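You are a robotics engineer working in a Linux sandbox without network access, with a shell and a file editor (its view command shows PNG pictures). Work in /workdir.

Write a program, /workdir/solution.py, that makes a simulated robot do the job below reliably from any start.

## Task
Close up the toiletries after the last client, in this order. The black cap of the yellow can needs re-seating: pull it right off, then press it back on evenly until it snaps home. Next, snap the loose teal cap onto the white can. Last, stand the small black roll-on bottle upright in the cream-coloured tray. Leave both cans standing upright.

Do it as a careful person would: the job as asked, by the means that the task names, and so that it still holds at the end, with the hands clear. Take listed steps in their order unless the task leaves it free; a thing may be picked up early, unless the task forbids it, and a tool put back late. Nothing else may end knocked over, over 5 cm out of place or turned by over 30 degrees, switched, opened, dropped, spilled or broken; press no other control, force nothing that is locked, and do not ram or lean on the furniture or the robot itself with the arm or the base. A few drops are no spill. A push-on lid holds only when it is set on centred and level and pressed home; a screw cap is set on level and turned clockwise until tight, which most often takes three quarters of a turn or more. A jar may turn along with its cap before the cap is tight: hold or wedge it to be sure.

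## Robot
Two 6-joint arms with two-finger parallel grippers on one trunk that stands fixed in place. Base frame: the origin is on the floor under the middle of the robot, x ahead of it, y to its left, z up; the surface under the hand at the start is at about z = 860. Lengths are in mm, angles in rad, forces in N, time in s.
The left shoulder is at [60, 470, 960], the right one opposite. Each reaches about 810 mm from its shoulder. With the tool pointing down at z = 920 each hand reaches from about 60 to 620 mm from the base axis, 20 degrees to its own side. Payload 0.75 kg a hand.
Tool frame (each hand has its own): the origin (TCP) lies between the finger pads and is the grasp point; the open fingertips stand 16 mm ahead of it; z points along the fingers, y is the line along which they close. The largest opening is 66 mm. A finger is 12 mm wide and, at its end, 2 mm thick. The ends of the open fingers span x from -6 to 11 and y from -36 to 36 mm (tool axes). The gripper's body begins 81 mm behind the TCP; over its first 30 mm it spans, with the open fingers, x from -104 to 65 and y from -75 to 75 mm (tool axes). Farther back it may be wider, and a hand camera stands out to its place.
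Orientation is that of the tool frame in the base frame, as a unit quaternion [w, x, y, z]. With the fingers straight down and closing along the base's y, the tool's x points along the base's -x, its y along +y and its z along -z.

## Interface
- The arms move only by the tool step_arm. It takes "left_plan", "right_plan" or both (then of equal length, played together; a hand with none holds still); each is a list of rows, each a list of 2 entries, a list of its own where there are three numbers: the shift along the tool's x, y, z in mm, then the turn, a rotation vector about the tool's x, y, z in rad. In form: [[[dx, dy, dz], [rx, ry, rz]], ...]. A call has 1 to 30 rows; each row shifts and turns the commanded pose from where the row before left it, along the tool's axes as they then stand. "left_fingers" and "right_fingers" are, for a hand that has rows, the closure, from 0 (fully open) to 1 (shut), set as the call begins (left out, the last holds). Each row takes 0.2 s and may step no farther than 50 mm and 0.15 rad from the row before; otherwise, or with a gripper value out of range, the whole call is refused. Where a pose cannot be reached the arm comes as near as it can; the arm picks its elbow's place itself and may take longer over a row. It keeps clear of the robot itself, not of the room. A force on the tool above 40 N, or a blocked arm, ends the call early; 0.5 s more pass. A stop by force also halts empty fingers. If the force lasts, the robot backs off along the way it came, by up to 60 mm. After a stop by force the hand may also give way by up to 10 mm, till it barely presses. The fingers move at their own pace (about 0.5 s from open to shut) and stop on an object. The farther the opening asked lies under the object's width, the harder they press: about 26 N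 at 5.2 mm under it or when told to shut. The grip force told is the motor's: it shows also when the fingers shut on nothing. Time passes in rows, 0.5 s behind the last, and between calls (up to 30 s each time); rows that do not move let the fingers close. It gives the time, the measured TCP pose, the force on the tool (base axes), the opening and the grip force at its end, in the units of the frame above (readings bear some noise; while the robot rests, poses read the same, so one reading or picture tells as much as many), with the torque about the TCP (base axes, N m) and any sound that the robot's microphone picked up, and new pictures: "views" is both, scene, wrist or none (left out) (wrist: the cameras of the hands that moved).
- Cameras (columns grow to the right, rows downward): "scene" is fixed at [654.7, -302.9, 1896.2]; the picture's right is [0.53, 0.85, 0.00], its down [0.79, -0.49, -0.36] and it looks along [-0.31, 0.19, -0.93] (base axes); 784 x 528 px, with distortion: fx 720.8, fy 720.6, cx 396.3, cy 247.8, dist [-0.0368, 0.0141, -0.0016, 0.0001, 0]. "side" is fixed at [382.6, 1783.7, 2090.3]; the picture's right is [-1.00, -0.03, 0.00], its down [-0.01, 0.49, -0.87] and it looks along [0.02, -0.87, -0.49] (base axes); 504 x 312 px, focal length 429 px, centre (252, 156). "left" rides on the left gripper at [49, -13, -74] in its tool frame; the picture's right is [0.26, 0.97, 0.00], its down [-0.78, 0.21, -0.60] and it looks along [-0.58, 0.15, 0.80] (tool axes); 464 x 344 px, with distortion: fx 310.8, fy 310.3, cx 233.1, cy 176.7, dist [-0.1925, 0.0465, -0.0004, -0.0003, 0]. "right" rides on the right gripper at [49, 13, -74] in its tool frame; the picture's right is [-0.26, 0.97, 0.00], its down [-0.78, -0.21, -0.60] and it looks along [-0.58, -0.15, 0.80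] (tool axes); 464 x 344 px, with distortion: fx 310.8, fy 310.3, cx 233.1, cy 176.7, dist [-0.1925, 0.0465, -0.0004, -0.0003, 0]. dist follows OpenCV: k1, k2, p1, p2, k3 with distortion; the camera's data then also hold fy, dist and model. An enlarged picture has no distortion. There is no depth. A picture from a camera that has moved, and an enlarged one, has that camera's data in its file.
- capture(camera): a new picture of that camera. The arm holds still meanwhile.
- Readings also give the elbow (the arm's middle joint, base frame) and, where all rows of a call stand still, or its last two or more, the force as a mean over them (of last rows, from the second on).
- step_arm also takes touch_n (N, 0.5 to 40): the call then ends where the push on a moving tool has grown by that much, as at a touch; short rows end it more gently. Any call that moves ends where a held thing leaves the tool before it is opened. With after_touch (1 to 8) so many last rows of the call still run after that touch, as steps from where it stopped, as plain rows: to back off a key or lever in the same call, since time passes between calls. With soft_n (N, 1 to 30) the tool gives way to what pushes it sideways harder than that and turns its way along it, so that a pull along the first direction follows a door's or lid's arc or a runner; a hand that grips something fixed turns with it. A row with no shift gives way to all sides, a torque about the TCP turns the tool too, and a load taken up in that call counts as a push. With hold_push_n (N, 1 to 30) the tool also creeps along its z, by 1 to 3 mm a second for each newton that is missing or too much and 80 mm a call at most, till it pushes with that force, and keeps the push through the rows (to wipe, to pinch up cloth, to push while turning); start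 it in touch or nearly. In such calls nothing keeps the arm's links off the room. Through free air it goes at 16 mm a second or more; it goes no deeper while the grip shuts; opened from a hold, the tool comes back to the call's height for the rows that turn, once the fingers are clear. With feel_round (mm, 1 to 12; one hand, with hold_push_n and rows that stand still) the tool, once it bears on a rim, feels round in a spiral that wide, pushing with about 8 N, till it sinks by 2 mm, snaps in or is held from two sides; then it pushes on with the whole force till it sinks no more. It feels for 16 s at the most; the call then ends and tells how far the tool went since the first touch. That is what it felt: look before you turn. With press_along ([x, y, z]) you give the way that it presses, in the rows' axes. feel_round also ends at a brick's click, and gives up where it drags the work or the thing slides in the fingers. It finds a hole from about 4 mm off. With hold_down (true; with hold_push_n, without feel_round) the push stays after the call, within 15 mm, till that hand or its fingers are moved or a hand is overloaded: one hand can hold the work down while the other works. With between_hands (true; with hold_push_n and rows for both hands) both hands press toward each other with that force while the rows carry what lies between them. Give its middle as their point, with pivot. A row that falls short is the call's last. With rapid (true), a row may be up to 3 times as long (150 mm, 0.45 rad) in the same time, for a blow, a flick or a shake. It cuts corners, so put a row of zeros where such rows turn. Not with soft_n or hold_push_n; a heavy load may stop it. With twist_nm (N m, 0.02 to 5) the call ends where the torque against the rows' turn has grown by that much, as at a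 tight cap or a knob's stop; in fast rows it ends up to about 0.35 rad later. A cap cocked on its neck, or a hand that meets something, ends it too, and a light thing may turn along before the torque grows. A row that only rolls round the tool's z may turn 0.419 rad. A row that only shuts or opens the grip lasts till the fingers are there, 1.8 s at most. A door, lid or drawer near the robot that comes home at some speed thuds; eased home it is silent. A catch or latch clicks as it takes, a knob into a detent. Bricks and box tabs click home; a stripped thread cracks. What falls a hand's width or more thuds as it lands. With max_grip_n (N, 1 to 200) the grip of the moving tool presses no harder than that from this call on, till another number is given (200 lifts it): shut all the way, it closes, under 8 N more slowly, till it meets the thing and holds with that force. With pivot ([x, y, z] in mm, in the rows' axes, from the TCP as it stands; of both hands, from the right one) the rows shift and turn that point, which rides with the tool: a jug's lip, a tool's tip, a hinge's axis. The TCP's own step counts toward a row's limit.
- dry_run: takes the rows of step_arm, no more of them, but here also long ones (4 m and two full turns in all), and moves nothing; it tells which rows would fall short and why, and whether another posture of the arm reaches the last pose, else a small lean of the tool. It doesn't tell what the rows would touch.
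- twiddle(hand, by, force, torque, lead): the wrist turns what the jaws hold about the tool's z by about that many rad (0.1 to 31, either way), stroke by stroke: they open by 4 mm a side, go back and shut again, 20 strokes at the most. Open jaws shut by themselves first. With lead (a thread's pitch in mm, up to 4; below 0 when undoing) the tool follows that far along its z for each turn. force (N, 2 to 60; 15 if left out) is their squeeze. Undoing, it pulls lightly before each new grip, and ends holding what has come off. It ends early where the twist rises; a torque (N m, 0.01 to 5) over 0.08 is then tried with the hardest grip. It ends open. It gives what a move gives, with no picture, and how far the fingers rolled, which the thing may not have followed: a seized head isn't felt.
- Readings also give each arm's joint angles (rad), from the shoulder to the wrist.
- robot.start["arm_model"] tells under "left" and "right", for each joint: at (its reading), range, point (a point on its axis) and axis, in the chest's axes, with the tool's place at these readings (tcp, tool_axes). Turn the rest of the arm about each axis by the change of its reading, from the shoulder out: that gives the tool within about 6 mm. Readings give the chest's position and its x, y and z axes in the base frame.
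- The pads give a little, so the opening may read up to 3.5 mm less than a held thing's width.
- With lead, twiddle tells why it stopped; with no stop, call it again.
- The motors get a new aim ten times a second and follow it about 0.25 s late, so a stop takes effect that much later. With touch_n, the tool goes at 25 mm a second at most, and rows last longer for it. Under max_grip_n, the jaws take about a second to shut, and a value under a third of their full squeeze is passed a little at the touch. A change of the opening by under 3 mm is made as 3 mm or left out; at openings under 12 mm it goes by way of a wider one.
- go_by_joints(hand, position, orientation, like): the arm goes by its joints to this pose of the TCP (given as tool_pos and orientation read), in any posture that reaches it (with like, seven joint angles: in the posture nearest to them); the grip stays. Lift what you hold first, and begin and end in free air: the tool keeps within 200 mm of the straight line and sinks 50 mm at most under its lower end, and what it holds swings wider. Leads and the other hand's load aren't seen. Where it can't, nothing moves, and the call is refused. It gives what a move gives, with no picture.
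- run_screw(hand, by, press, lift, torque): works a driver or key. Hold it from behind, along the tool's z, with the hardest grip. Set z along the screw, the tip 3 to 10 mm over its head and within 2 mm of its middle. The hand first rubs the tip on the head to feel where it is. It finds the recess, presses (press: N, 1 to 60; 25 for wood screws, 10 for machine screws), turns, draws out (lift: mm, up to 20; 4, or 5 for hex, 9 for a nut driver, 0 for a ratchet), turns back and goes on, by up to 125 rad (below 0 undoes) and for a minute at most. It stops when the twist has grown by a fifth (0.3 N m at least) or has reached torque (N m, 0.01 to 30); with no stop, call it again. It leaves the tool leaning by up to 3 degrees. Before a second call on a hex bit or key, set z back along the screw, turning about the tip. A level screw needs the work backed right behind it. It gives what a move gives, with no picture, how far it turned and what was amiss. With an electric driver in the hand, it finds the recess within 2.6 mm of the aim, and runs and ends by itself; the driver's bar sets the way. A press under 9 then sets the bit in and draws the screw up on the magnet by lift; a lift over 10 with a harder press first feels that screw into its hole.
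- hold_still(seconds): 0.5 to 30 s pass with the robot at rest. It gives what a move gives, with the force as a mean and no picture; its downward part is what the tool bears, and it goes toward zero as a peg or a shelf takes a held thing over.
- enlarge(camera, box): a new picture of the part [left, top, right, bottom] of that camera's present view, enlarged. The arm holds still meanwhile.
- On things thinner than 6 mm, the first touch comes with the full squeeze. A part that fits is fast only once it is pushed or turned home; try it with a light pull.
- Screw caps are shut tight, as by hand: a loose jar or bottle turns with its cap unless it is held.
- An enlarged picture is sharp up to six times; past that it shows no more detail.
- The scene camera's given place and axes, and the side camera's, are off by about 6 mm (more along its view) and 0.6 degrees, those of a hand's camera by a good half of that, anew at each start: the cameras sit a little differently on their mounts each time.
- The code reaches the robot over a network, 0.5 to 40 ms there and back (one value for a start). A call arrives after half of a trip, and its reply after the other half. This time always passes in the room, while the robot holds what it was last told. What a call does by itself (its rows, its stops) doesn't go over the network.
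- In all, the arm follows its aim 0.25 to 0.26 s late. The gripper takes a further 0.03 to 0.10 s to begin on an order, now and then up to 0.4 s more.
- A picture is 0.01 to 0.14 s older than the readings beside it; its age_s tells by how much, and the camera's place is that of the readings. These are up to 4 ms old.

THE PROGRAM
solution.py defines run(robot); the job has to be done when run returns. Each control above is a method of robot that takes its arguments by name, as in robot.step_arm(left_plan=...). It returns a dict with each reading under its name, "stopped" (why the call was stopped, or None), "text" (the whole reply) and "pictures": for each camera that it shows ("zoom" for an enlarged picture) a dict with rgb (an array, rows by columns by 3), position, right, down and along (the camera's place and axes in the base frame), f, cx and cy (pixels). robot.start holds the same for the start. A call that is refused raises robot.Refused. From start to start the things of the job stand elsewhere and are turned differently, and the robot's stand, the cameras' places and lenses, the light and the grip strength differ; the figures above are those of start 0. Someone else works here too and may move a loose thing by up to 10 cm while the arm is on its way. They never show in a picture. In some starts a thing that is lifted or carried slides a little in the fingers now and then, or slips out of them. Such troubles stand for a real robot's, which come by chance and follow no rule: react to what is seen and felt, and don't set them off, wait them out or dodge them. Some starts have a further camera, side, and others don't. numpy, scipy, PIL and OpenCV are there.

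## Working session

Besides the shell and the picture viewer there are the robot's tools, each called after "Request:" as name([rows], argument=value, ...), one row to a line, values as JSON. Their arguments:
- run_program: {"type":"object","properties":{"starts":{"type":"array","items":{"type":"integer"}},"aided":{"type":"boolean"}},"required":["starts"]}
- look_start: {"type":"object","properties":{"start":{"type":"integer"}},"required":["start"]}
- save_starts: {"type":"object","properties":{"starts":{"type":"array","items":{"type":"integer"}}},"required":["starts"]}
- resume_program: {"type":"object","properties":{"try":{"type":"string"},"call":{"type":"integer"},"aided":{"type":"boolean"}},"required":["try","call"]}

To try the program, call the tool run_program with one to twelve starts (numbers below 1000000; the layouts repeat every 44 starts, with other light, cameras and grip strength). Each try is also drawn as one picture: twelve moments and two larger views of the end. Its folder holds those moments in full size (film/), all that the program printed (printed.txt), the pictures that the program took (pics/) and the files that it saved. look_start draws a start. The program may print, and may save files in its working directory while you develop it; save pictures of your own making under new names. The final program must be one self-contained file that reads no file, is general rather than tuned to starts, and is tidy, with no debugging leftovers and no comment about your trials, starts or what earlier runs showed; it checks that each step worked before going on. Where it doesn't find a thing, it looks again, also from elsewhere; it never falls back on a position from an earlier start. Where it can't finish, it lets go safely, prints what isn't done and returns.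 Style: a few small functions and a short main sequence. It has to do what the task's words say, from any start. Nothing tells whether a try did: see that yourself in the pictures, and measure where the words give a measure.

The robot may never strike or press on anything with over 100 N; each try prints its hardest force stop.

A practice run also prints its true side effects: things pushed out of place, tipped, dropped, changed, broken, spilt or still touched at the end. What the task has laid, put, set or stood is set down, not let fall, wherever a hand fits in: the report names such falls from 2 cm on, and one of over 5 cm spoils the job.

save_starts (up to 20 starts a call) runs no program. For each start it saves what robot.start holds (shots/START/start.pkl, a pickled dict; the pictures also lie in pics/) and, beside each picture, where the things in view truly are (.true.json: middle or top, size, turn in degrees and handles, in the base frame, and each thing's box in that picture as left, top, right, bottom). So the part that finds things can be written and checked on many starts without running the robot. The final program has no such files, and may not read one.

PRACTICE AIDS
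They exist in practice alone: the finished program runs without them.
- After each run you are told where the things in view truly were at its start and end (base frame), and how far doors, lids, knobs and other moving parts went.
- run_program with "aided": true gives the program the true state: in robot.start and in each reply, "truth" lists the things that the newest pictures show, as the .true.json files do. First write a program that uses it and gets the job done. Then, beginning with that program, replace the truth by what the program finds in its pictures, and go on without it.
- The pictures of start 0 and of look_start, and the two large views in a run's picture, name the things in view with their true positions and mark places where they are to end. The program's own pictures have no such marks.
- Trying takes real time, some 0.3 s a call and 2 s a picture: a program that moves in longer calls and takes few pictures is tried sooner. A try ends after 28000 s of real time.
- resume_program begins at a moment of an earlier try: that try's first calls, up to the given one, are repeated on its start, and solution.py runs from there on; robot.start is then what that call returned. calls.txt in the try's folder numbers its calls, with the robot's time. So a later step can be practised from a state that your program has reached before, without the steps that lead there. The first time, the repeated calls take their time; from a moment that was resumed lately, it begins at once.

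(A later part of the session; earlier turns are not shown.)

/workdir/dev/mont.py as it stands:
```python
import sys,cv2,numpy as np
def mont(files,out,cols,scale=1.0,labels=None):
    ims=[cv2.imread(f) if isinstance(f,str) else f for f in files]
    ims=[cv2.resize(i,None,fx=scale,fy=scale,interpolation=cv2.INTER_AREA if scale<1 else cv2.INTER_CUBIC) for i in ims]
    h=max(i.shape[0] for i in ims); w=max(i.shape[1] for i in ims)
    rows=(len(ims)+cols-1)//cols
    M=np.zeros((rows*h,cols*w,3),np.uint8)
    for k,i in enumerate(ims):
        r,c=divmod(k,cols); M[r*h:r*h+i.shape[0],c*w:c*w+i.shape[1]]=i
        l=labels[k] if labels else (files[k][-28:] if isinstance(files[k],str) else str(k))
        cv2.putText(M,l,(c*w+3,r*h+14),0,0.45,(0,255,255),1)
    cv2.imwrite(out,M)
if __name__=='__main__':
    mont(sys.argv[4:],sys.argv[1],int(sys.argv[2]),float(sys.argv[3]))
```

```bash
cd /workdir/runs/010_start8; grep -v 'TRUE$' out.txt | cut -c1-220 | sed 's/mousse //g; s/  */ /g'; python3 /workdir/dev/mont.py /tmp/m1.png 4 0.6 d*.jpg
```

```text
left mount [-4.15 4.85 -0.6 ] 0.64221615
right mount [3.3 1. 2.6] 0.6817413
 1 jump t=2.8 r p=[ 342.7 -143.5 1127.4] e=[ 3.1 2.4 -12.6] r=[-1.6 1.4 -0.5] q6=0.46 F=[8.8 9.4 4.8] w=66.0 g=0.0
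 2 jump t=4.7 r p=[ 366.9 -116.5 988.2] e=[ 1.2 -0.9 -1.8] r=[-0.5 0.5 -0.3] q6=-0.62 F=[2. 1. 7.2] w=66.0 g=0.1
 3 glide t=5.6 r p=[ 375.5 -103. 974.6] e=[-0. 1.2 -0.4] r=[-0.1 0.1 0.2] q6=-0.68 F=[-6.4 -9.1 3.3] w=66.0 g=0.1
 SEE can top=[416.6 -45.2 855.4] tilt=[ 0.7 -2.1] s=0.71 |
 4 glide t=7.2 r p=[393.7 -77.7 961.8] e=[-0.8 -1.5 -1. ] r=[-0.2 -0. -0.2] q6=-0.67 F=[-6.7 -9.2 2.2] w=66.0 g=0.1
 SEE can top=[414.3 -49.5 854.1] tilt=[ 1.1 -1.3] s=0.77 |
 5 glide t=8.6 r p=[411.3 -59.6 952.2] e=[ 1.6 -0.2 -1.9] r=[-0. 0.3 -0. ] q6=-0.66 F=[-8.3 -8. 2.5] w=66.0 g=0.0
 6 glide t=9.3 r p=[410.1 -59.7 957.1] e=[ 0.4 -0.3 3. ] r=[ 0.2 -0.5 -0.2] q6=-0.67 F=[10.2 9.7 -5.8] w=66.0 g=0.0
 SEE can top=[412.3 -51.6 852.8] tilt=[ 1.6 -0.8] s=0.75 |
 7 glide t=10.4 r p=[414. -51.4 949.6] e=[-1.1 1.6 -3.2] r=[-0.1 0.2 0.3] q6=-0.65 F=[-7.5 -9.9 2.7] w=66.0 g=0.0
 8 glide t=11.1 r p=[414. -54.8 951.6] e=[-1.1 -1.8 -1.2] r=[-0.1 0.2 0.2] q6=-0.65 F=[ 9.5 10.8 -5.2] w=66.0 g=0.0
 9 glide t=11.9 r p=[414.4 -52.5 950.6] e=[-0.7 0.5 -2.2] r=[-0. 0. -0.1] q6=-0.66 F=[ -6.2 -11. 2.9] w=66.0 g=0.1
 10 grip t=13.4 r p=[414.7 -51.9 950.1] e=[ -2. -4. -10.4] r=[-0.9 0.9 -0.1] q6=-0.65 F=[-4.6 -7.9 3.1] w=48.4 g=31.1
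 SEE held top=[409.7 -52.1 852.7] tilt=[ 2.5 -0.3] s=0.73 |
 TRUE can: [417.0, -54.0, 950.0] tilt 0 z [860.0, 1040.0] | cap: [417.0, -54.0, 1036.0] tilt 0 z [1011.0, 1060.0] |
 11 glide t=14.4 r p=[415.3 -51.4 949.8] e=[0.6 0.5 3.7] r=[ 0.2 -0.2 -0.1] q6=-0.66 F=[ -7.2 -10. 5.6] w=48.4 g=31.1
 12 jump t=16.6 l p=[ 352.6 38.3 1117.7] e=[ 2.2 -5.8 -22.3] r=[2.2 1.6 0.1] q6=0.87 F=[ 9.8 -17. 7. ] w=66.0 g=0.1
 13 glide t=18.3 l p=[ 388.1 -10.7 1058.9] e=[ 1.1 -1.1 -1.1] r=[ 0.3 0.3 -0. ] q6=0.70 F=[-10.2 12.9 -3.8] w=66.0 g=0.1
 SEE cap top=[416.4 -38.8 848.1] tilt=[4. 0.1] s=0.73 |
 14 glide t=19.8 l p=[ 412.3 -14.6 1035.3] e=[-0.3 -1. 0.2] r=[-0.6 -0.5 0.3] q6=0.62 F=[-5.3 5.5 2.8] w=66.0 g=0.0
 SEE cap top=[416. -36.1 851.1] tilt=[ 5.1 -0.7] s=0.70 |
 15 glide t=21.1 l p=[ 423.8 -28.8 1021.9] e=[-2. 1.2 -3.5] r=[ 0.5 0.3 -0.1] q6=0.66 F=[-12.9 15.3 -4.9] w=66.0 g=0.1
 16 glide t=21.8 l p=[ 426.5 -31. 1025.6] e=[ 0.7 -1. 0.2] r=[ 0.3 0. -0.1] q6=0.66 F=[-13. 14.4 -1.2] w=66.0 g=0.0
 SEE cap top=[411.5 -33.8 853.5] tilt=[ 6.6 -1.3] s=0.63 |
 17 glide t=22.8 l p=[ 432.3 -36.1 1023.3] e=[ 0.7 1.5 -4. ] r=[ 0.4 0.2 -0.3] q6=0.68 F=[-13.4 17.1 -5.5] w=66.0 g=0.1
 18 glide t=23.6 l p=[ 432.6 -37.5 1027.7] e=[1. 0.1 0.4] r=[-0.2 0.3 0.2] q6=0.68 F=[ 2.1 -1.8 -7.5] w=66.0 g=0.0
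 19 grip t=25.1 l p=[ 431.7 -37.8 1029.9] e=[ 1.6 -1.7 -36.3] r=[ 2.9 2.1 -0. ] q6=0.69 F=[ 3.7 -4.4 -1.2] w=55.6 g=30.8
 SEE held top=[414.4 -34.8 853.9] tilt=[ 5.5 -0.7] s=0.62 |
 TRUE can: [419.0, -52.0, 950.0] tilt 0 z [860.0, 1041.0] | cap: [419.0, -52.0, 1036.0] tilt 0 z [1011.0, 1061.0] |
PULL
 20 pull0 t=26.4 l p=[ 431.2 -37.7 1029.5] e=[-0.5 0.1 -0.4] r=[ 0.1 0.3 -0.1] q6=0.69 F=[ 0.3 -0.4 -3.4] w=55.6 g=30.8
 21 hold t=26.4 r p=[415.4 -49.6 950.2] e=[0.1 1.8 0.4] r=[ 0.1 0.1 -0.2] q6=-0.65 F=[7.3 6.9 5. ] w=48.4 g=31.0
 TRUE can: [418.0, -52.0, 950.0] tilt 0 z [860.0, 1040.0] | cap: [418.0, -51.0, 1036.0] tilt 1 z [1011.0, 1061.0] |
 22 pull3 t=27.3 l p=[ 431.1 -37.9 1029.6] e=[-0.6 -0.1 -0.3] r=[-0.1 0.3 0. ] q6=0.69 F=[ 6.6 -6.9 -2.1] w=55.6 g=30.9
 23 hold t=27.3 r p=[414.9 -50.2 950.3] e=[-0.4 1.2 0.5] r=[-0.1 0.4 -0.3] q6=-0.64 F=[4.4 1.8 9.3] w=48.4 g=31.1
 TRUE can: [417.0, -52.0, 950.0] tilt 1 z [860.0, 1041.0] | cap: [418.0, -52.0, 1036.0] tilt 1 z [1011.0, 1061.0] |
 24 pull6 t=28.2 l p=[ 432.9 -40.7 1050.8] e=[ 1.2 -2.9 20.9] r=[-2.7 -1.5 -0.1] q6=0.66 F=[ 1.1 -1.6 -6. ] w=55.6 g=30.6 heard: pop
 25 hold t=28.2 r p=[414.4 -50.5 949.8] e=[-0.9 0.9 0. ] r=[-0.3 0.6 -0.2] q6=-0.64 F=[ 0.9 0.6 14.7] w=48.2 g=30.6 heard: pop
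 TRUE can: [416.0, -53.0, 950.0] tilt 0 z [860.0, 1040.0] | cap: [419.0, -54.0, 1057.0] tilt 3 z [1031.0, 1084.0] |
 26 ease t=29.0 r p=[414.5 -50.4 949.5] e=[1.6 1.6 7.7] r=[ 0.9 -0.8 -0.1] q6=-0.64 F=[ 0.7 -2.7 8.5] w=48.2 g=30.7
 27 glide t=29.9 l p=[ 437. -38. 1069.4] e=[ 0.5 0.7 -2.2] r=[-0.1 0.1 0.1] q6=0.82 F=[-14.2 18. -7.8] w=55.6 g=30.7
 28 glide t=30.6 l p=[ 435.3 -39. 1070.4] e=[-1.2 -0.3 -1.2] r=[0.1 0.1 0.2] q6=0.83 F=[-14.5 19.9 -8.2] w=55.6 g=31.1
 SEE off
 SEE off
 TRUE can: [416.0, -53.0, 950.0] tilt 0 z [860.0, 1040.0] | cap: [424.0, -52.0, 1076.0] tilt 0 z [1052.0, 1101.0] |
 29 glide t=31.6 l p=[ 433.6 -39.2 1049.7] e=[ 0.2 -1.1 4.9] r=[-0.4 0.4 0.1] q6=0.75 F=[ 16.5 -20.7 5.1] w=55.6 g=31.5
 30 glide t=32.5 l p=[ 433.8 -37.7 1044.9] e=[0.4 0.4 0.1] r=[-0.2 -0.3 0.2] q6=0.73 F=[ 17.1 -20.4 4.5] w=55.6 g=30.8
 SEE off
 SEE off
 TRUE can: [416.0, -53.0, 950.0] tilt 0 z [860.0, 1040.0] | cap: [421.0, -51.0, 1051.0] tilt 1 z [1027.0, 1076.0] |
 31 glide t=33.3 l p=[ 430.2 -38.6 1031. ] e=[-1.7 -0.8 -0.9] r=[-0.1 -0.1 -0. ] q6=0.68 F=[ 2. -2.2 8.6] w=55.6 g=31.5
PRESS
 32 push0 t=34.2 l p=[ 430.1 -38.6 1030.7] e=[-1.6 -0.8 0.8] r=[-0.1 -0.1 -0.1] q6=0.68 F=[-4.2 4.1 4.1] w=55.6 g=31.2
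 TRUE can: [416.0, -53.0, 950.0] tilt 0 z [860.0, 1040.0] | cap: [417.0, -52.0, 1037.0] tilt 1 z [1012.0, 1062.0] |
 33 push3 t=35.1 l p=[ 429.9 -38.3 1030.7] e=[-1.8 -0.5 0.8] r=[0. 0. 0.] q6=0.69 F=[-4.9 5.5 6. ] w=55.6 g=31.1
 TRUE can: [416.0, -52.0, 950.0] tilt 0 z [860.0, 1040.0] | cap: [417.0, -52.0, 1037.0] tilt 1 z [1012.0, 1062.0] |
 34 push6 t=36.0 l p=[ 429.6 -37.9 1030.6] e=[-2.1 -0.1 0.7] r=[ 0.1 -0.2 -0. ] q6=0.68 F=[ 10.8 -15.7 19.9] w=55.6 g=30.6
 TRUE can: [416.0, -52.0, 950.0] tilt 0 z [860.0, 1040.0] | cap: [416.0, -52.0, 1037.0] tilt 0 z [1012.0, 1061.0] |
 35 push9 t=37.0 l p=[ 428.4 -37.3 1029.7] e=[-3.3 0.5 -0.2] r=[ 0.3 -0. -0.1] q6=0.69 F=[-1.3 -0.1 13.4] w=55.6 g=31.6 heard: snap
 TRUE can: [415.0, -52.0, 950.0] tilt 1 z [860.0, 1041.0] | cap: [415.0, -51.0, 1036.0] tilt 1 z [1011.0, 1061.0] |
 36 ease t=37.9 l p=[ 428.4 -37.3 1029.8] e=[ -4. -0.7 -19.3] r=[ 2. 1.3 -0.5] q6=0.69 F=[-4.6 0.6 -2.9] w=55.6 g=30.7
 37 grip t=39.4 l p=[ 431.9 -36.1 1030.9] e=[ -0.5 0.5 -18.2] r=[ 1.5 1. -0.1] q6=0.68 F=[ 3.4 -5.1 2.9] w=65.7 g=0.1
 38 glide t=40.9 l p=[ 399.2 13.6 1071.7] e=[1.1 0.1 0.8] r=[-0.1 0.4 0.1] q6=0.70 F=[ 11.3 -16.5 2.1] w=65.7 g=0.1
 39 glide t=41.7 r p=[413.7 -49.7 949.4] e=[-0.8 0.7 -0.1] r=[-0.1 -0.1 0. ] q6=-0.64 F=[-4.3 -3.5 2.8] w=48.1 g=30.8
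 40 grip t=43.6 r p=[413.6 -49.6 949.4] e=[-1.7 0.5 -3.3] r=[-0.2 -0.1 0.1] q6=-0.64 F=[-0.1 0.8 0.1] w=66.0 g=0.0
 41 glide t=45.1 r p=[ 368.8 -100.4 966.8] e=[0.9 2.2 7.4] r=[ 0.8 -0.2 -0.1] q6=-0.71 F=[ 8.1 8.4 -6.1] w=66.0 g=0.1
 TRUE can: [416.0, -53.0, 950.0] tilt 0 z [860.0, 1040.0] | cap: [416.0, -53.0, 1035.0] tilt 0 z [1011.0, 1060.0] |
```

```bash
cd /workdir; ls; ls dev runs; cat dev/lib0.py; cat dev/fit0.py
```

```text
dev
pics
runs
shots
solution.py
start0
dev:
a1.py
e1.py
e2.py
e3.py
e4.py
e5.py
fit0.py
kin.py
lib0.py
lib1.py
mk.sh
mont.py
t1.py
t2.py
t3.py
tab.py
vis0.py

runs:
004_start0
005_start0
006_start0
007_start32
007_start6
008_start0
009_start0
010_start8
import numpy as np, cv2, pickle, time
from scipy.spatial.transform import Rotation as Rot
np.set_printoptions(precision=2,suppress=True,linewidth=200)
def rv(v): return Rot.from_rotvec(v).as_matrix()
def vec(R): return Rot.from_matrix(R).as_rotvec()
def quat(R): x,y,z,w=Rot.from_matrix(R).as_quat(); return [w,x,y,z]
def mat(q): return Rot.from_quat([q[1],q[2],q[3],q[0]]).as_matrix()
def aim(yaw,pitch,roll=0):
    return rv([0,0,yaw])@rv([0,np.pi/2+pitch,0])@rv([0,0,roll])
SH={'left':np.array([60,470,960.]),'right':np.array([60,-470,960.])}
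D=np.pi/180
LOG=[]
class Bot:
    def __init__(s,robot):
        s.r=robot; s.last=robot.start
        s.cmd={h:s.pose(h) for h in SH}
    def pose(s,h): return np.array(s.last[h+'_tool_pos']),mat(s.last[h+'_orientation'])
    def note(s,r,tag,hs=('left','right')):
        s.last=r
        LOG.append((tag,r,{h:(s.cmd[h][0].copy(),s.cmd[h][1].copy()) for h in SH}))
        for h in hs:
            p,R=s.pose(h)
            print(f"{len(LOG):3d} {tag:10s} t={r['clock']:.1f} {h[0]} p={p} e={p-s.cmd[h][0]} r={vec(R@s.cmd[h][1].T)/D} F={np.array(r[h+'_force'])} w={r[h+'_gripper_width']} g={r[h+'_gripper_force']} {r['stopped'] or ''}")
        return r
    def rows(s,h,p,R,step=30,turn=0.12,n=None):
        p0,R0=s.cmd[h]; w=vec(R0.T@R)
        n=n or max(1,int(np.ceil(max(np.linalg.norm(p-p0)/step,np.linalg.norm(w)/turn))))
        rows=[]
        for i in range(n):
            Ri=R0@rv(w*i/n); rows.append([list(map(float,Ri.T@(p-p0)/n)),list(map(float,w/n))])
        return rows
    def move(s,h,p,R=None,step=30,fingers=None,still=0,tag='move',**kw):
        p=np.array(p,float); R=s.cmd[h][1] if R is None else R
        rows=s.rows(h,p,R,step)+[[[0,0,0],[0,0,0]]]*still
        if fingers is not None: kw[h+'_fingers']=fingers
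        while rows:
            k=dict(kw)
            if len(rows)>30: k.pop('views',None)
            r=s.r.step_arm(**{h+'_plan':rows[:30]},**k); rows=rows[30:]
            if r['stopped']: break
        s.cmd[h]=(p,R)
        s.note(r,tag,(h,))
        if r['stopped']: s.cmd[h]=s.pose(h)
        return r
    def by(s,h,d,**kw): return s.move(h,s.cmd[h][0]+np.array(d,float),**kw)
    def grip(s,h,f,n=4,**kw): return s.move(h,s.cmd[h][0],fingers=f,still=n,tag='grip',**kw)
    def joints(s,h,p,R,**kw):
        r=s.r.go_by_joints(hand=h,position=list(map(float,p)),orientation=list(map(float,quat(R))),**kw)
        s.cmd[h]=(np.array(p,float),R); return s.note(r,'joints',(h,))
    def cap(s,c):
        r=s.r.capture(camera=c); LOG.append(('cap',r,None)); return r
def T(r,name):
    for t in r.get('truth') or []:
        if t['name']==name and 'centre' in t: return t
def save(): pickle.dump(LOG,open('log.pkl','wb'))
def project(c,P):
    d=np.asarray(P,float)-c['position']; z=d@c['along']; x=d@c['right']/z; y=d@c['down']/z
    k1,k2,p1,p2,k3=c.get('dist',np.zeros(5)); r2=x*x+y*y; g=1+k1*r2+k2*r2**2+k3*r2**3
    return np.stack([c['f']*(x*g+2*p1*x*y+p2*(r2+2*x*x))+c['cx'],c.get('fy',c['f'])*(y*g+p1*(r2+2*y*y)+2*p2*x*y)+c['cy']],-1)
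def fk(h,q):
    s=-1 if h=='left' else 1
    R=rv([0,0,s*q[0]])@rv([0,q[1],0]); e=SH[h]+R@[60,0,300]
    R=R@rv([0,q[3]-np.pi/2,0]); w=e+R@[300,0,0]
    R=R@rv([s*q[4],0,0])@rv([0,q[5],0])@rv([s*q[6],0,0])
    return w+R@[199.3,0,0],R@rv([0,np.pi/2,0])
def ik(h,p,R,near=None):
    s=-1 if h=='left' else 1
    w=p-R[:,2]*199.3-SH[h]; r=np.hypot(w[0],w[1]); d=np.linalg.norm(w); L=np.hypot(60,300)
    if d>L+300-0.01: return None
    q0=np.arctan2(w[1],w[0]); up=np.arctan2(w[2],r)
    q1=np.pi/2-up-np.arccos((L*L+d*d-9e4)/(2*L*d))-np.arctan2(60,300)
    pf=np.arccos((9e4+d*d-L*L)/(600*d))-up
    M=(rv([0,0,q0])@rv([0,pf,0])).T@R@rv([0,-np.pi/2,0])
    best=None
    for sg in (1,-1):
        b=sg*np.arccos(np.clip(M[0,0],-1,1)); a=np.arctan2(sg*M[1,0],-sg*M[2,0]); c=np.arctan2(sg*M[0,1],sg*M[0,2])
        q=np.array([s*q0,q1,0,pf-q1+np.pi/2,s*a,b,s*c]); ref=np.zeros(7) if near is None else np.array(near)
        if best is None or np.abs(q-ref)[4:].sum()<np.abs(best-ref)[4:].sum(): best=q
    return best
def jac(h,q):
    p,R=fk(h,q); J=np.zeros((6,7))
    for i in range(7):
        d=np.array(q,float); d[i]+=1e-5; p1,R1=fk(h,d); J[:3,i]=(p1-p)/1e-5/1000; J[3:,i]=vec(R1@R.T)/1e-5
    return J
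UP=np.array([0.,0,1])
def unit(v): return v/np.maximum(np.linalg.norm(v,axis=-1,keepdims=True),1e-9)
class View:
    def __init__(s,c):
        s.c=c; s.eye=np.array(c['position'],float); s.axes=np.array([c['right'],c['down'],c['along']],float)
        s.rgb=c['rgb']; s.h,s.w=s.rgb.shape[:2]
        f=cv2.GaussianBlur(c['rgb'].astype(np.float32),(0,0),0.7)
        L=np.log(f+25); y=L.mean(2)
        s.img=np.dstack([y,1.5*(L[...,0]-L[...,1]),1.5*((L[...,0]+L[...,1])/2-L[...,2])])
        s.free=np.ones((s.h,s.w),np.uint8)
    def project(s,P):
        d=(P-s.eye)@s.axes.T; z=np.maximum(d[...,2],1); x=d[...,0]/z; y=d[...,1]/z; c=s.c
        k1,k2,p1,p2,_=c.get('dist',np.zeros(5)); r2=np.minimum(x*x+y*y,2); g=1+k1*r2+k2*r2**2
        return np.stack([c['f']*(x*g+2*p1*x*y+p2*(r2+2*x*x))+c['cx'],c.get('fy',c['f'])*(y*g+p1*(r2+2*y*y)+2*p2*x*y)+c['cy']],-1)
    def sees(s,uv):
        u,v=np.rint(uv[...,0]).astype(int),np.rint(uv[...,1]).astype(int)
        return (u>2)&(u<s.w-3)&(v>2)&(v<s.h-3)&(s.free[v.clip(0,s.h-1),u.clip(0,s.w-1)]>0)
    def edges(s,uv,n,reach):
        t=np.arange(-reach-1,reach+1.01,0.5); p=(uv[:,None]+t[None,:,None]*n[:,None]).astype(np.float32)
        tg=(n[:,None,::-1]*[1,-1]).astype(np.float32)
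        I=sum(cv2.remap(s.img,p+k*tg,None,cv2.INTER_LINEAR,borderMode=cv2.BORDER_REPLICATE) for k in (-1.5,0,1.5))/3
        g=np.linalg.norm(I[:,2:]-I[:,:-2],axis=2)
        a,b,c=g[:,:-2],g[:,1:-1],g[:,2:]; peak=(b>a)&(b>=c)&s.sees(p[:,2:-2])
        return t[2:-2]+0.25*(a-c)/np.minimum(a-2*b+c,-1e-9),np.where(peak,b/(b+0.03),0)
def outline(prof,foot,axis,eye,gap=2.5):
    d=eye-foot; hz=d@axis; e1=d-hz*axis; dist=np.linalg.norm(e1); e1=e1/dist; B=np.array([e1,np.cross(axis,e1),axis])
    pr=np.array([p[:2] for p in prof],float); pr=np.vstack([[0,pr[0,1]],pr,[0,pr[-1,1]]])
    sg=unit(np.diff(pr,axis=0)); front=lambda k,ph: sg[k,1]*(dist*np.cos(ph)-pr[k,0])-sg[k,0]*(hz-pr[k,1])>0
    P=[];T=[];K=[]
    for k in range(1,len(pr)-1):
        r,z=pr[k]; ph=np.linspace(-np.pi,np.pi,int(2*np.pi*r/gap),endpoint=False)
        a,b=front(k-1,ph),front(k,ph); ph=ph[(a|b) if len(prof[k-1])>2 else (a^b)]
        P.append(np.c_[r*np.cos(ph),r*np.sin(ph),z+0*ph]); T.append(np.c_[-np.sin(ph),np.cos(ph),0*ph]); K.append(np.c_[k+0*ph,0*ph,ph])
        if abs(sg[k,1])>0.2:
            cs=(r+sg[k,0]/sg[k,1]*(hz-z))/dist
            if abs(cs)<1:
                n=max(2,int(np.linalg.norm(pr[k+1]-pr[k])/gap)); t=(np.arange(n)+.5)/n; q=pr[k]+t[:,None]*(pr[k+1]-pr[k])
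                for ph in (np.arccos(cs),-np.arccos(cs)):
                    e=np.array([[np.cos(ph),np.sin(ph),0],[0,0,1]]); P.append(q@e); T.append(np.tile(sg[k]@e,(n,1))); K.append(np.c_[k+0*t,t,ph+0*t])
    P=np.vstack(P);T=np.vstack(T);K=np.vstack(K)
    ray=unit(np.array([dist,0,hz])-P); Q=P[:,None]+ray[:,None]*np.array([2,4,7,11,16,24,36,54,80,120])[:,None]
    hid=(np.hypot(Q[...,0],Q[...,1])<np.interp(Q[...,2],pr[1:-1,1]+1e-6*np.arange(len(pr)-2),pr[1:-1,0],0,0)-0.3).any(1)
    ok=~hid&(np.linalg.norm(np.cross(T,ray),axis=1)>0.25)
    return foot+P[ok]@B,T[ok]@B,K[ok],B
def normals(v,P,T):
    uv=v.project(P); t=unit(v.project(P+0.1*T)-uv); return uv,t[:,::-1]*[1,-1]
def refine(v,prof,foot,axis,reaches=(8,6,4,3,2,2),tilt=0.08,keep=None):
    foot=np.array(foot,float); axis0=axis=np.array(axis,float); mid=(prof[0][1]+prof[-1][1])/2
    for reach in reaches:
        P,T,K,B=outline(prof,foot,axis,v.eye); uv,n=normals(v,P,T); ok=v.sees(uv)
        if keep is not None: ok&=keep(P)
        if ok.sum()<12: return foot,axis,0,None
        P,uv,n,K=P[ok],uv[ok],n[ok],K[ok]; off,st=v.edges(uv,n,reach+2); c=foot+mid*axis
        moves=[np.tile(e,(len(P),1)) for e in np.eye(3)]+[np.cross(e,P-c) for e in B[:2]]
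        J=np.stack([((v.project(P+0.01*m/max(1,np.abs(m).max()))-uv)*n).sum(1)*100*max(1,np.abs(m).max()) for m in moves],1)
        x=np.zeros(5); prior=np.diag([1/15**2]*3+[1/tilt**2]*2); x0=np.r_[0,0,0,B[:2]@np.cross(axis,axis0)]
        for sig in (reach/1.5,reach/2.2,reach/3):
            w=st**2*np.exp(-0.5*((off-(J@x)[:,None])/sig)**2); k=w.argmax(1); i=np.arange(len(k)); W=w[i,k]/4
            x=np.linalg.solve(J.T@(W[:,None]*J)+prior,J.T@(W*off[i,k])+prior@x0)
        axis=rv(x[3:]@B[:2])@axis; foot=c+x[:3]-mid*axis
    res=off[i,k]-J@x
    return foot,axis,float((st[i,k]*np.exp(-0.5*res**2)).mean()),(P,uv,n,K,off[i,k],W*4,B)
def shift_search(v,prof,foot,axis,R=45):
    gx=cv2.Sobel(v.img,cv2.CV_32F,1,0)/8; gy=cv2.Sobel(v.img,cv2.CV_32F,0,1)/8; E=[]
    for a in np.arange(12)*np.pi/12:
        g=np.linalg.norm(gx*np.cos(a)+gy*np.sin(a),axis=2); o=np.linalg.norm(gy*np.cos(a)-gx*np.sin(a),axis=2)
        g=np.maximum(g-2*o,0); e=g/(g+0.03)*v.free
        E.append(np.pad(cv2.GaussianBlur(e.astype(np.float32),(0,0),1.3),R))
    out=[]; los=unit(foot+axis*prof[-1][1]*.8-v.eye); c=foot+axis*prof[-1][1]*.8; dist=np.linalg.norm(c-v.eye)
    for sc in (0.92,0.96,1,1.04,1.08):
      for roll in (-0.07,-0.035,0,0.035,0.07):
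        ax=rv(los*roll)@axis; f=c+los*dist*(sc-1)-ax*prof[-1][1]*.8
        P,T,_,_=outline(prof,f,ax,v.eye); uv,n=normals(v,P,T); ok=(uv>=0).all(1)&(uv<[v.w-1,v.h-1]).all(1)
        if ok.sum()<10: continue
        o=np.rint(np.arctan2(n[:,1],n[:,0])/np.pi*12).astype(int)%12; S=0
        for (a,b),k in zip(np.rint(uv[ok]).astype(int),o[ok]): S=S+E[k][b:b+2*R+1,a:a+2*R+1]
        j,i=np.unravel_index(S.argmax(),S.shape); cc=f+ax*prof[-1][1]*.8
        Jp=np.stack([v.project(cc+e)-v.project(cc) for e in v.axes[:2]],1)
        out.append((S.max()/ok.sum(),f+np.linalg.solve(Jp,[i-R,j-R])@v.axes[:2],ax))
    return sorted(out,key=lambda t:-t[0])
def locate(v,prof,foot,axis=UP,R=45,**kw):
    c=[refine(v,prof,f,a,**kw) for _,f,a in shift_search(v,prof,np.array(foot,float),np.array(axis,float),R)[:4]]
    return max(c,key=lambda t:t[2])
def show(v,fits,S=2):
    im=cv2.resize(v.rgb[:,:,::-1],None,fx=S,fy=S,interpolation=cv2.INTER_CUBIC)
    for f in fits:
        if f[3] is None: continue
        P,uv,n,K,off,W,B=f[3]
        for p,w in zip(uv,W): cv2.circle(im,(int((p[0]+.5)*S),int((p[1]+.5)*S)),1,(0,255,0) if w>0.15 else (0,0,255),-1)
    return im
WHITE=[(25,0),(25,152,1),(14,168),(6.5,168),(6.5,180)]
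CAP=[(27.5,0),(27.5,41),(21,49)]
YELLOW=[(25,0),(25,151),(27.5,151,1),(27.5,192),(21,200)]
ROLL=[(21,0),(21,60),(11,75),(11,88)]
```

```bash
cd /workdir; cat dev/lib1.py; cat dev/e5.py; cat dev/e4.py; cat dev/mk.sh; cat dev/kin.py; cat dev/vis0.py
```

```text
WHITE=[(25,0),(25,149.6,1),(13.6,164.1),(6.9,164.1),(6.9,180)]
CAP=[(26.3,0),(26.3,40.3),(21.2,49)]
YELLOW=[(25,0),(25,151.3),(26.1,151.3,1),(26.1,191.8),(21.2,200.2)]
ROLL=[(21,0),(21,59.3),(12.4,72,1),(12.4,88)]
FINGER=[((10.2,.3,16.4),(-1.5,.3,16.4),6),((-1.5,.3,16.4),(-18.1,4.9,-29.3),30),((8.3,4.3,14),(13.5,16,-12.2),20)]
def finger_points(w):
    P=[];T=[];S=[]
    for sg in (1,-1):
        for k,(a,b,n) in enumerate(FINGER):
            a=(np.array(a)+[0,w/2,0])*[1,sg,1];b=(np.array(b)+[0,w/2,0])*[1,sg,1]; t=(np.arange(n)+.7)/(n+.4)
            P.append(a+t[:,None]*(b-a));T.append(np.tile(unit(b-a),(n,1))*sg*(1 if k<2 else -1))
    return np.vstack(P),np.vstack(T)
STD=('clock','left_','right_','chest','left joints','right joints')
class Arm:
    def __init__(s,robot,h):
        s.r=robot; s.h=h; s.read(robot.start); s.cmd=(s.p,s.R); s.off=np.array([-3,-2,0,-2,-3,-2,-3])/1000
        c=robot.start['pictures'][h]; s.eye=s.R.T@(c['position']-s.p); s.axes=np.array([c['right'],c['down'],c['along']])@s.R
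        s.calibrate(c)
    def calibrate(s,c):
        v=View(dict(c,position=s.eye,right=s.axes[0],down=s.axes[1],along=s.axes[2])); P,T=finger_points(s.w); uv,n=normals(v,P,T); ok=v.sees(uv); P=P[ok]; n=n[ok]; t=np.zeros(3)
        I=lambda p: cv2.remap(v.img[...,0],p.astype(np.float32),None,cv2.INTER_LINEAR,borderMode=cv2.BORDER_REPLICATE)
        for span,d in ((10,3),(1.5,1)):
            g=t+np.mgrid[-1:1.01:.1,-1:1.01:.1,-1:1.01:.2].reshape(3,-1).T*span; uv=v.project(P+g[:,None]); sc=np.abs(np.tanh(I(uv+d*n)-I(uv-d*n)).mean(1)); t=g[sc.argmax()]
        print(s.h,'mount',t,sc.max()); s.eye=s.eye-t
    def read(s,r):
        h=s.h; s.last=r; s.p=np.array(r[h+'_tool_pos']); s.R=mat(r[h+'_orientation']); s.q=np.array(r[h+'_joint angles']); s.w=r[h+'_gripper_width']; s.F=np.array(r[h+'_force'])
    def note(s,r,tag,goal=None):
        s.read(r); LOG.append((tag,{k:v for k,v in r.items() if k!='pictures'},{s.h:s.cmd})); g=goal or s.cmd
        x=[l for l in r['text'].split('\n') if not l.startswith(STD)]
        if tag: print(f"{len(LOG):3d} {tag:7s} t={r['clock']:.1f} {s.h[0]} p={s.p} e={np.round(s.p-g[0],1)} r={np.round(vec(s.R@g[1].T)/D,1)} q6={s.q[5]:.2f} F={s.F} w={s.w} g={r[s.h+'_gripper_force']}",*x)
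    def band(s,p): return np.array([6,0.075*np.hypot(*(p-SH[s.h])[:2])+1,0,16,6,12,6])/1000
    def jump(s,p,R):
        q=ik(s.h,p,R); r=s.r.go_by_joints(hand=s.h,position=p.tolist(),orientation=[float(x) for x in quat(R)],like=q.tolist()); s.cmd=(p,R); s.note(r,'jump')
    def send(s,poses,tag,goal=None,still=0,**kw):
        rows=[]; p0,R0=s.cmd
        for p,R in poses:
            w=vec(R0.T@R); n=int(max(np.linalg.norm(p-p0)/45,np.linalg.norm(w)/0.14))+1
            rows+=[[((R0@rv(w*i/n)).T@(p-p0)/n).tolist(),(w/n).tolist()] for i in range(n)]; p0,R0=p,R
        rows+=[[[0,0,0],[0,0,0]]]*still
        r=s.r.step_arm(**{s.h+'_plan':rows},**kw); s.cmd=(p0,R0); s.note(r,tag,goal)
        if r['stopped'] or 'short by' in r['text']: s.cmd=(s.p,s.R)
        return r
    def glide(s,p,R,step=15,learn=True,tag='glide',**kw):
        q0=ik(s.h,s.p,s.R,s.q); q1=ik(s.h,p,R,s.q); d=q1-q0; band=s.band(p); now=q0-ik(s.h,*s.cmd,s.q); moves=np.abs(d)>0.0015
        lag=np.where(moves,s.off+band*(d<0),np.clip(now,s.off,s.off+band))
        w=vec(s.R.T@R); n=int(max(np.linalg.norm(p-s.p)/step,np.linalg.norm(w)/0.08))+1
        r=s.send([fk(s.h,ik(s.h,s.p+(p-s.p)*i/n,s.R@rv(w*i/n),s.q)-lag) for i in range(1,n+1)],tag,(p,R),**kw)
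        if learn and not r['stopped']: s.off=np.clip(s.off+0.8*moves*(ik(s.h,s.p,s.R,s.q)-q1),-.03,.03)
        return r
    def settle(s,p,R,tol=1.0,n=4,**kw):
        for i in range(n):
            s.glide(p,R,**kw)
            if np.linalg.norm(s.p-p)<tol and np.linalg.norm(vec(s.R.T@R))<0.012: break
    def grip(s,f,**kw): return s.send([],'grip',still=4,**{s.h+'_fingers':f},**kw)
    def look(s):
        r=s.r.capture(camera=s.h); c=r['pictures'][s.h]; A=s.axes@s.R.T; s.truth=r.get('truth')
        v=View(dict(c,position=s.p+s.R@s.eye,right=A[0],down=A[1],along=A[2]))
        for sg in (1,-1):
            H=np.array([(11,-.7,17),(-2.5,-.7,17),(-26,5.5,-48),(-10,40,-35),(15,22,-22),(9,3,17)])+[0,s.w/2,0]
            E=np.vstack([np.linspace(a,b,10) for a,b in zip(H,np.roll(H,-1,0))])*[1,sg,1]
            cv2.fillPoly(v.free,[v.project(s.p+E@s.R.T).astype(np.int32)],0)
        return v
    def radial(s,c):
        d=np.array(c)-SH[s.h]; return np.arctan2(d[1],d[0])
def level(yaw,pitch,axis):
    z=aim(yaw,pitch)[:,2]; y=unit(np.cross(axis,z)); return np.array([np.cross(y,z),y,z]).T
def flat(yaw): return np.array([np.cos(yaw),np.sin(yaw),0])
NPIC=[0]
def dump(v,fits,tag):
    im=show(v,fits,1.5); cv2.drawContours(im,cv2.findContours(cv2.resize(v.free,None,fx=1.5,fy=1.5),cv2.RETR_LIST,cv2.CHAIN_APPROX_NONE)[0],-1,(255,128,0),1)
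    cv2.imwrite(f'd{NPIC[0]:02d}_{tag}.jpg',im); NPIC[0]+=1
    print('   SEE',tag,*[f"top={np.round(f[0],1)} tilt={np.round(f[1][:2]/D,1)} s={f[2]:.2f} |" for f in fits])
def tr(r,*names):
    print('   TRUE',*[f"{n}: {t['centre']} tilt {t['tilt']} z {t['foot_top_z']} |" for n in names for t in [T(r,n)] if t])
def between(a,b): 
    c=np.cross(a,b); return rv(unit(c)*np.arctan2(np.linalg.norm(c),a@b))
def take(a,prof,foot,hz,pitch,tag,back=55,up=15,yaw=None,deep=0):
    yaw=a.radial(foot) if yaw is None else yaw; u=flat(yaw); axis=UP
    for k,(b,z) in enumerate([(back,up),(back*.55,up/2),(10,0)]):
        R=level(yaw,pitch,axis); a.settle(foot+axis*(hz+z)-u*b,R,n=1 if k<2 else 2)
        v=a.look(); f=locate(v,prof,foot,axis,R=60 if k==0 else 15); foot,axis=f[:2]; dump(v,[f],tag)
    a.settle(foot+axis*hz+u*deep,level(yaw,pitch,axis),n=3,tol=1.5)
    a.grip(1)
    return foot,axis
import builtins
_F=open('out.txt','w')
def print(*a,**k): builtins.print(*a,**k,file=_F); _F.flush()
K=np.array([60,230,1e9,230,78,45,10.])
def loaded(a,q,F):
    J=jac(a.h,q); return (J[:3].T@F)/K
def rows_to(a,poses):
    rows=[]; p0,R0=a.cmd
    for p,R in poses: rows.append([(R0.T@(p-p0)).tolist(),vec(R0.T@R).tolist()]); p0,R0=p,R
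    a.cmd=(p0,R0); return rows
def run(robot):
    st=robot.start; a=Arm(robot,'left'); b=Arm(robot,'right'); pit=45*D; pb=12*D
    can=np.r_[T(st,'mousse can')['centre'][:2],860]
    yaw=b.radial(can); u=flat(yaw)
    b.jump(can+UP*280-u*120,aim(yaw,30*D)); b.jump(can+UP*130-u*80,aim(yaw,pb))
    foot,axis=take(b,YELLOW,can,100,pb,'can',back=65)
    v=b.look(); f=locate(v,YELLOW,foot,axis,R=15); dump(v,[f],'held'); tr({'truth':b.truth},'mousse can','mousse cap')
    b.glide(b.p-UP*4,b.R,learn=False)
    yaw=a.radial(can); u=flat(yaw)
    a.jump(can+UP*280-u*120,aim(yaw,pit))
    foot,axis=take(a,YELLOW,can,151+24,pit,'cap',up=25)
    v=a.look(); f=locate(v,YELLOW,foot,axis,R=15); dump(v,[f],'held'); tr({'truth':a.truth},'mousse can','mousse cap')
    p0,R0=a.p,a.R; qa=ik(a.h,a.p,a.R,a.q); qb=ik(b.h,b.p,b.R,b.q); print('PULL')
    la=a.off+a.band(a.p)*(loaded(a,qa,UP)<0); lb=b.off+b.band(b.p)*(loaded(b,qb,-UP)<0)
    for F in range(0,40,3):
        pa=fk(a.h,qa-la+loaded(a,qa,UP*F)); pb_=fk(b.h,qb-lb+loaded(b,qb,-UP*(F+3)))
        r=robot.step_arm(left_plan=rows_to(a,[pa,pa]),right_plan=rows_to(b,[pb_,pb_]),views='wrist' if F%6==0 else 'none')
        a.note(r,f'pull{F}',(p0,R0)); b.note(r,'hold',fk(b.h,qb)); tr(r,'mousse can','mousse cap')
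        if 'heard' in r['text'] or a.p[2]-p0[2]>12 or r['stopped']: break
    b.send([fk(b.h,qb-lb+loaded(b,qb,-UP*4))],'ease')
    a.settle(p0+axis*42,R0,n=2); v=a.look(); dump(v,[],'off'); v=b.look(); dump(v,[],'off'); tr({'truth':b.truth},'mousse can','mousse cap')
    a.settle(p0+axis*15,R0,n=2); v=a.look(); dump(v,[],'off'); v=b.look(); dump(v,[],'off'); tr({'truth':b.truth},'mousse can','mousse cap')
    a.glide(p0+axis*2,R0,learn=False); print('PRESS'); la=a.off+a.band(a.p)*(loaded(a,qa,-UP)<0)
    for F in range(0,33,3):
        r=a.send([fk(a.h,qa-la+loaded(a,qa,-UP*F))],f'push{F}',(p0,R0),still=1,views='wrist' if F%6==0 else 'none'); tr(r,'mousse can','mousse cap')
        if 'snap' in r['text'] or r['stopped']: break
    a.send([fk(a.h,qa-a.off-a.band(a.p)/2)],'ease'); a.grip(0); a.glide(a.p-u*60+UP*40,a.R); b.glide(b.p,b.R,learn=False); b.grip(0); b.glide(b.p-flat(b.radial(can))*70+UP*10,b.R,views='both'); tr(b.last,'mousse can','mousse cap')
    save()
import io,contextlib
def run(robot):
    st=robot.start; a=Arm(robot,'left'); pit=38*D
    cap=np.r_[T(st,'dry shampoo cap')['centre'][:2],860]; can=np.r_[T(st,'dry shampoo can')['centre'][:2],860]
    yaw=a.radial(cap); u=flat(yaw)
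    a.jump(cap+UP*250-u*80,aim(yaw,pit)); a.jump(cap+UP*70-u*60,aim(yaw,pit))
    foot,axis=take(a,CAP,cap,25,pit,'teal')
    v=a.look(); f=locate(v,CAP,foot,axis,R=15); dump(v,[f],'held'); tr({'truth':a.truth},'dry shampoo cap')
    a.glide(a.p+UP*50,a.R)
    hf,ha=a.R.T@(f[0]-LOGP(a,2)),None
    R0=mat(LOG[-2][1]['left_orientation']); hf=R0.T@(f[0]-LOG[-2][1]['left_tool_pos']); ha=R0.T@f[1]
    def carry(footto,ax,yaw):
        R=between(aim(yaw,pit)@ha,ax)@aim(yaw,pit); R=rv(ax*(yaw-np.arctan2(R[1,2],R[0,2])))@R; return footto-R@hf,R
    a.jump(*carry(cap+UP*230,UP,yaw)); yaw=a.radial(can); u=flat(yaw)
    a.jump(*carry(can+UP*215-u*20,UP,yaw)); cf,ca=can,UP
    for k,hz in enumerate([200,188,170,160]):
        a.settle(*carry(cf+ca*hz,ca,yaw),n=3 if k else 1)
        v=a.look(); f=locate(v,CAP,a.p+a.R@hf,a.R@ha,R=8); hf,ha=a.R.T@(f[0]-a.p),a.R.T@f[1]
        cv2.fillConvexPoly(v.free,cv2.convexHull(f[3][1].astype(np.int32)),0)
        g=locate(v,WHITE,cf,ca,R=60 if k==0 else 12); cf,ca=g[:2]; dump(v,[f,(g[0]+ca*150,)+g[1:]],'put'); tr({'truth':a.truth},'dry shampoo cap','dry shampoo can')
    a.glide(*carry(cf+ca*152,ca,yaw),learn=False)
    print('PRESS'); a.send([(a.cmd[0]-UP*28,a.cmd[1])],'press',still=2)
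    for i in range(10):
        r=a.send([(a.cmd[0]-UP*7,a.cmd[1])],'press',still=2,views='wrist'); tr(r,'dry shampoo cap','dry shampoo can')
        if r['stopped']: break
    a.glide(a.p+UP*1,a.R,learn=False)
    a.grip(0); a.glide(a.p-u*60+UP*30,a.R,views='both'); tr(a.last,'dry shampoo cap','dry shampoo can')
    save()
def LOGP(a,n): return np.zeros(3)
#!/bin/bash
cd /workdir/dev; cat lib0.py fit0.py lib1.py $1 > ../solution.py
import numpy as np, pickle, json, glob
from scipy.spatial.transform import Rotation as Rot
def rv(v): return Rot.from_rotvec(v).as_matrix()
def fk_model(m,q):
    R=np.eye(3); t=np.zeros(3)
    for p,a,q0,qi in zip(m['point'],m['axis'],m['at'],q):
        Ri=rv(np.array(a)*(qi-q0)); p=np.array(p)
        t=t+R@(p-Ri@p); R=R@Ri
    return R@np.array(m['tcp'])+t, R@np.array(m['tool_axes']).T
def truth(s):
    T={}
    for f in glob.glob(f'/workdir/shots/{s}/pics/*.true.json'):
        for t in json.load(open(f))['things']:
            if 'centre' in t: T[t['name']]=t
    return T
def start(s): return pickle.load(open(f'/workdir/shots/{s}/start.pkl','rb'))
from lib0 import *
import json
def load(path):
    c=json.load(open(path[:-4]+'.json')); c={k:(np.array(v) if isinstance(v,list) else v) for k,v in c.items()}
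    c['rgb']=cv2.imread(path)[:,:,::-1].copy(); return c
def outline(c,foot,axis,prof):
    axis=np.array(axis,float); foot=np.array(foot,float)
    d=c['position']-foot; hz=d@axis; e1=d-hz*axis; dist=np.linalg.norm(e1); e1/=dist; e2=np.cross(axis,e1)
    P=lambda r,z,ph: foot+np.multiply.outer(z,axis)+np.multiply.outer(r*np.cos(ph),e1)+np.multiply.outer(r*np.sin(ph),e2)
    out=[]
    for r,z in prof:
        ph=np.linspace(-np.pi,np.pi,90); out.append(P(r,np.full(90,z),ph))
    for (r0,z0),(r1,z1) in zip(prof,prof[1:]):
        if z1==z0: continue
        k=(r1-r0)/(z1-z0); cs=(r0+k*(hz-z0))/dist
        if abs(cs)<1:
            for s in (1,-1): out.append(P(np.linspace(r0,r1,20),np.linspace(z0,z1,20),s*np.arccos(cs)))
    return out
def draw(c,items,S=2):
    im=cv2.resize(c['rgb'][:,:,::-1],None,fx=S,fy=S,interpolation=cv2.INTER_CUBIC)
    for foot,axis,prof in items:
        for L in outline(c,foot,axis,prof):
            d=L-c['position']; z=d@c['along']; ok=(z>5)&(np.hypot(d@c['right'],d@c['down'])<1.2*z)
            for p in project(c,L[ok]): cv2.circle(im,(int((p[0])*S),int((p[1])*S)),1,(0,255,0),-1)
    return im
CAN=[(25,0),(25,152),(14,168),(6.5,168),(6.5,180)]
CAP=[(27.5,151),(27.5,192),(21,200)]
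Z=[0,0,1]
```

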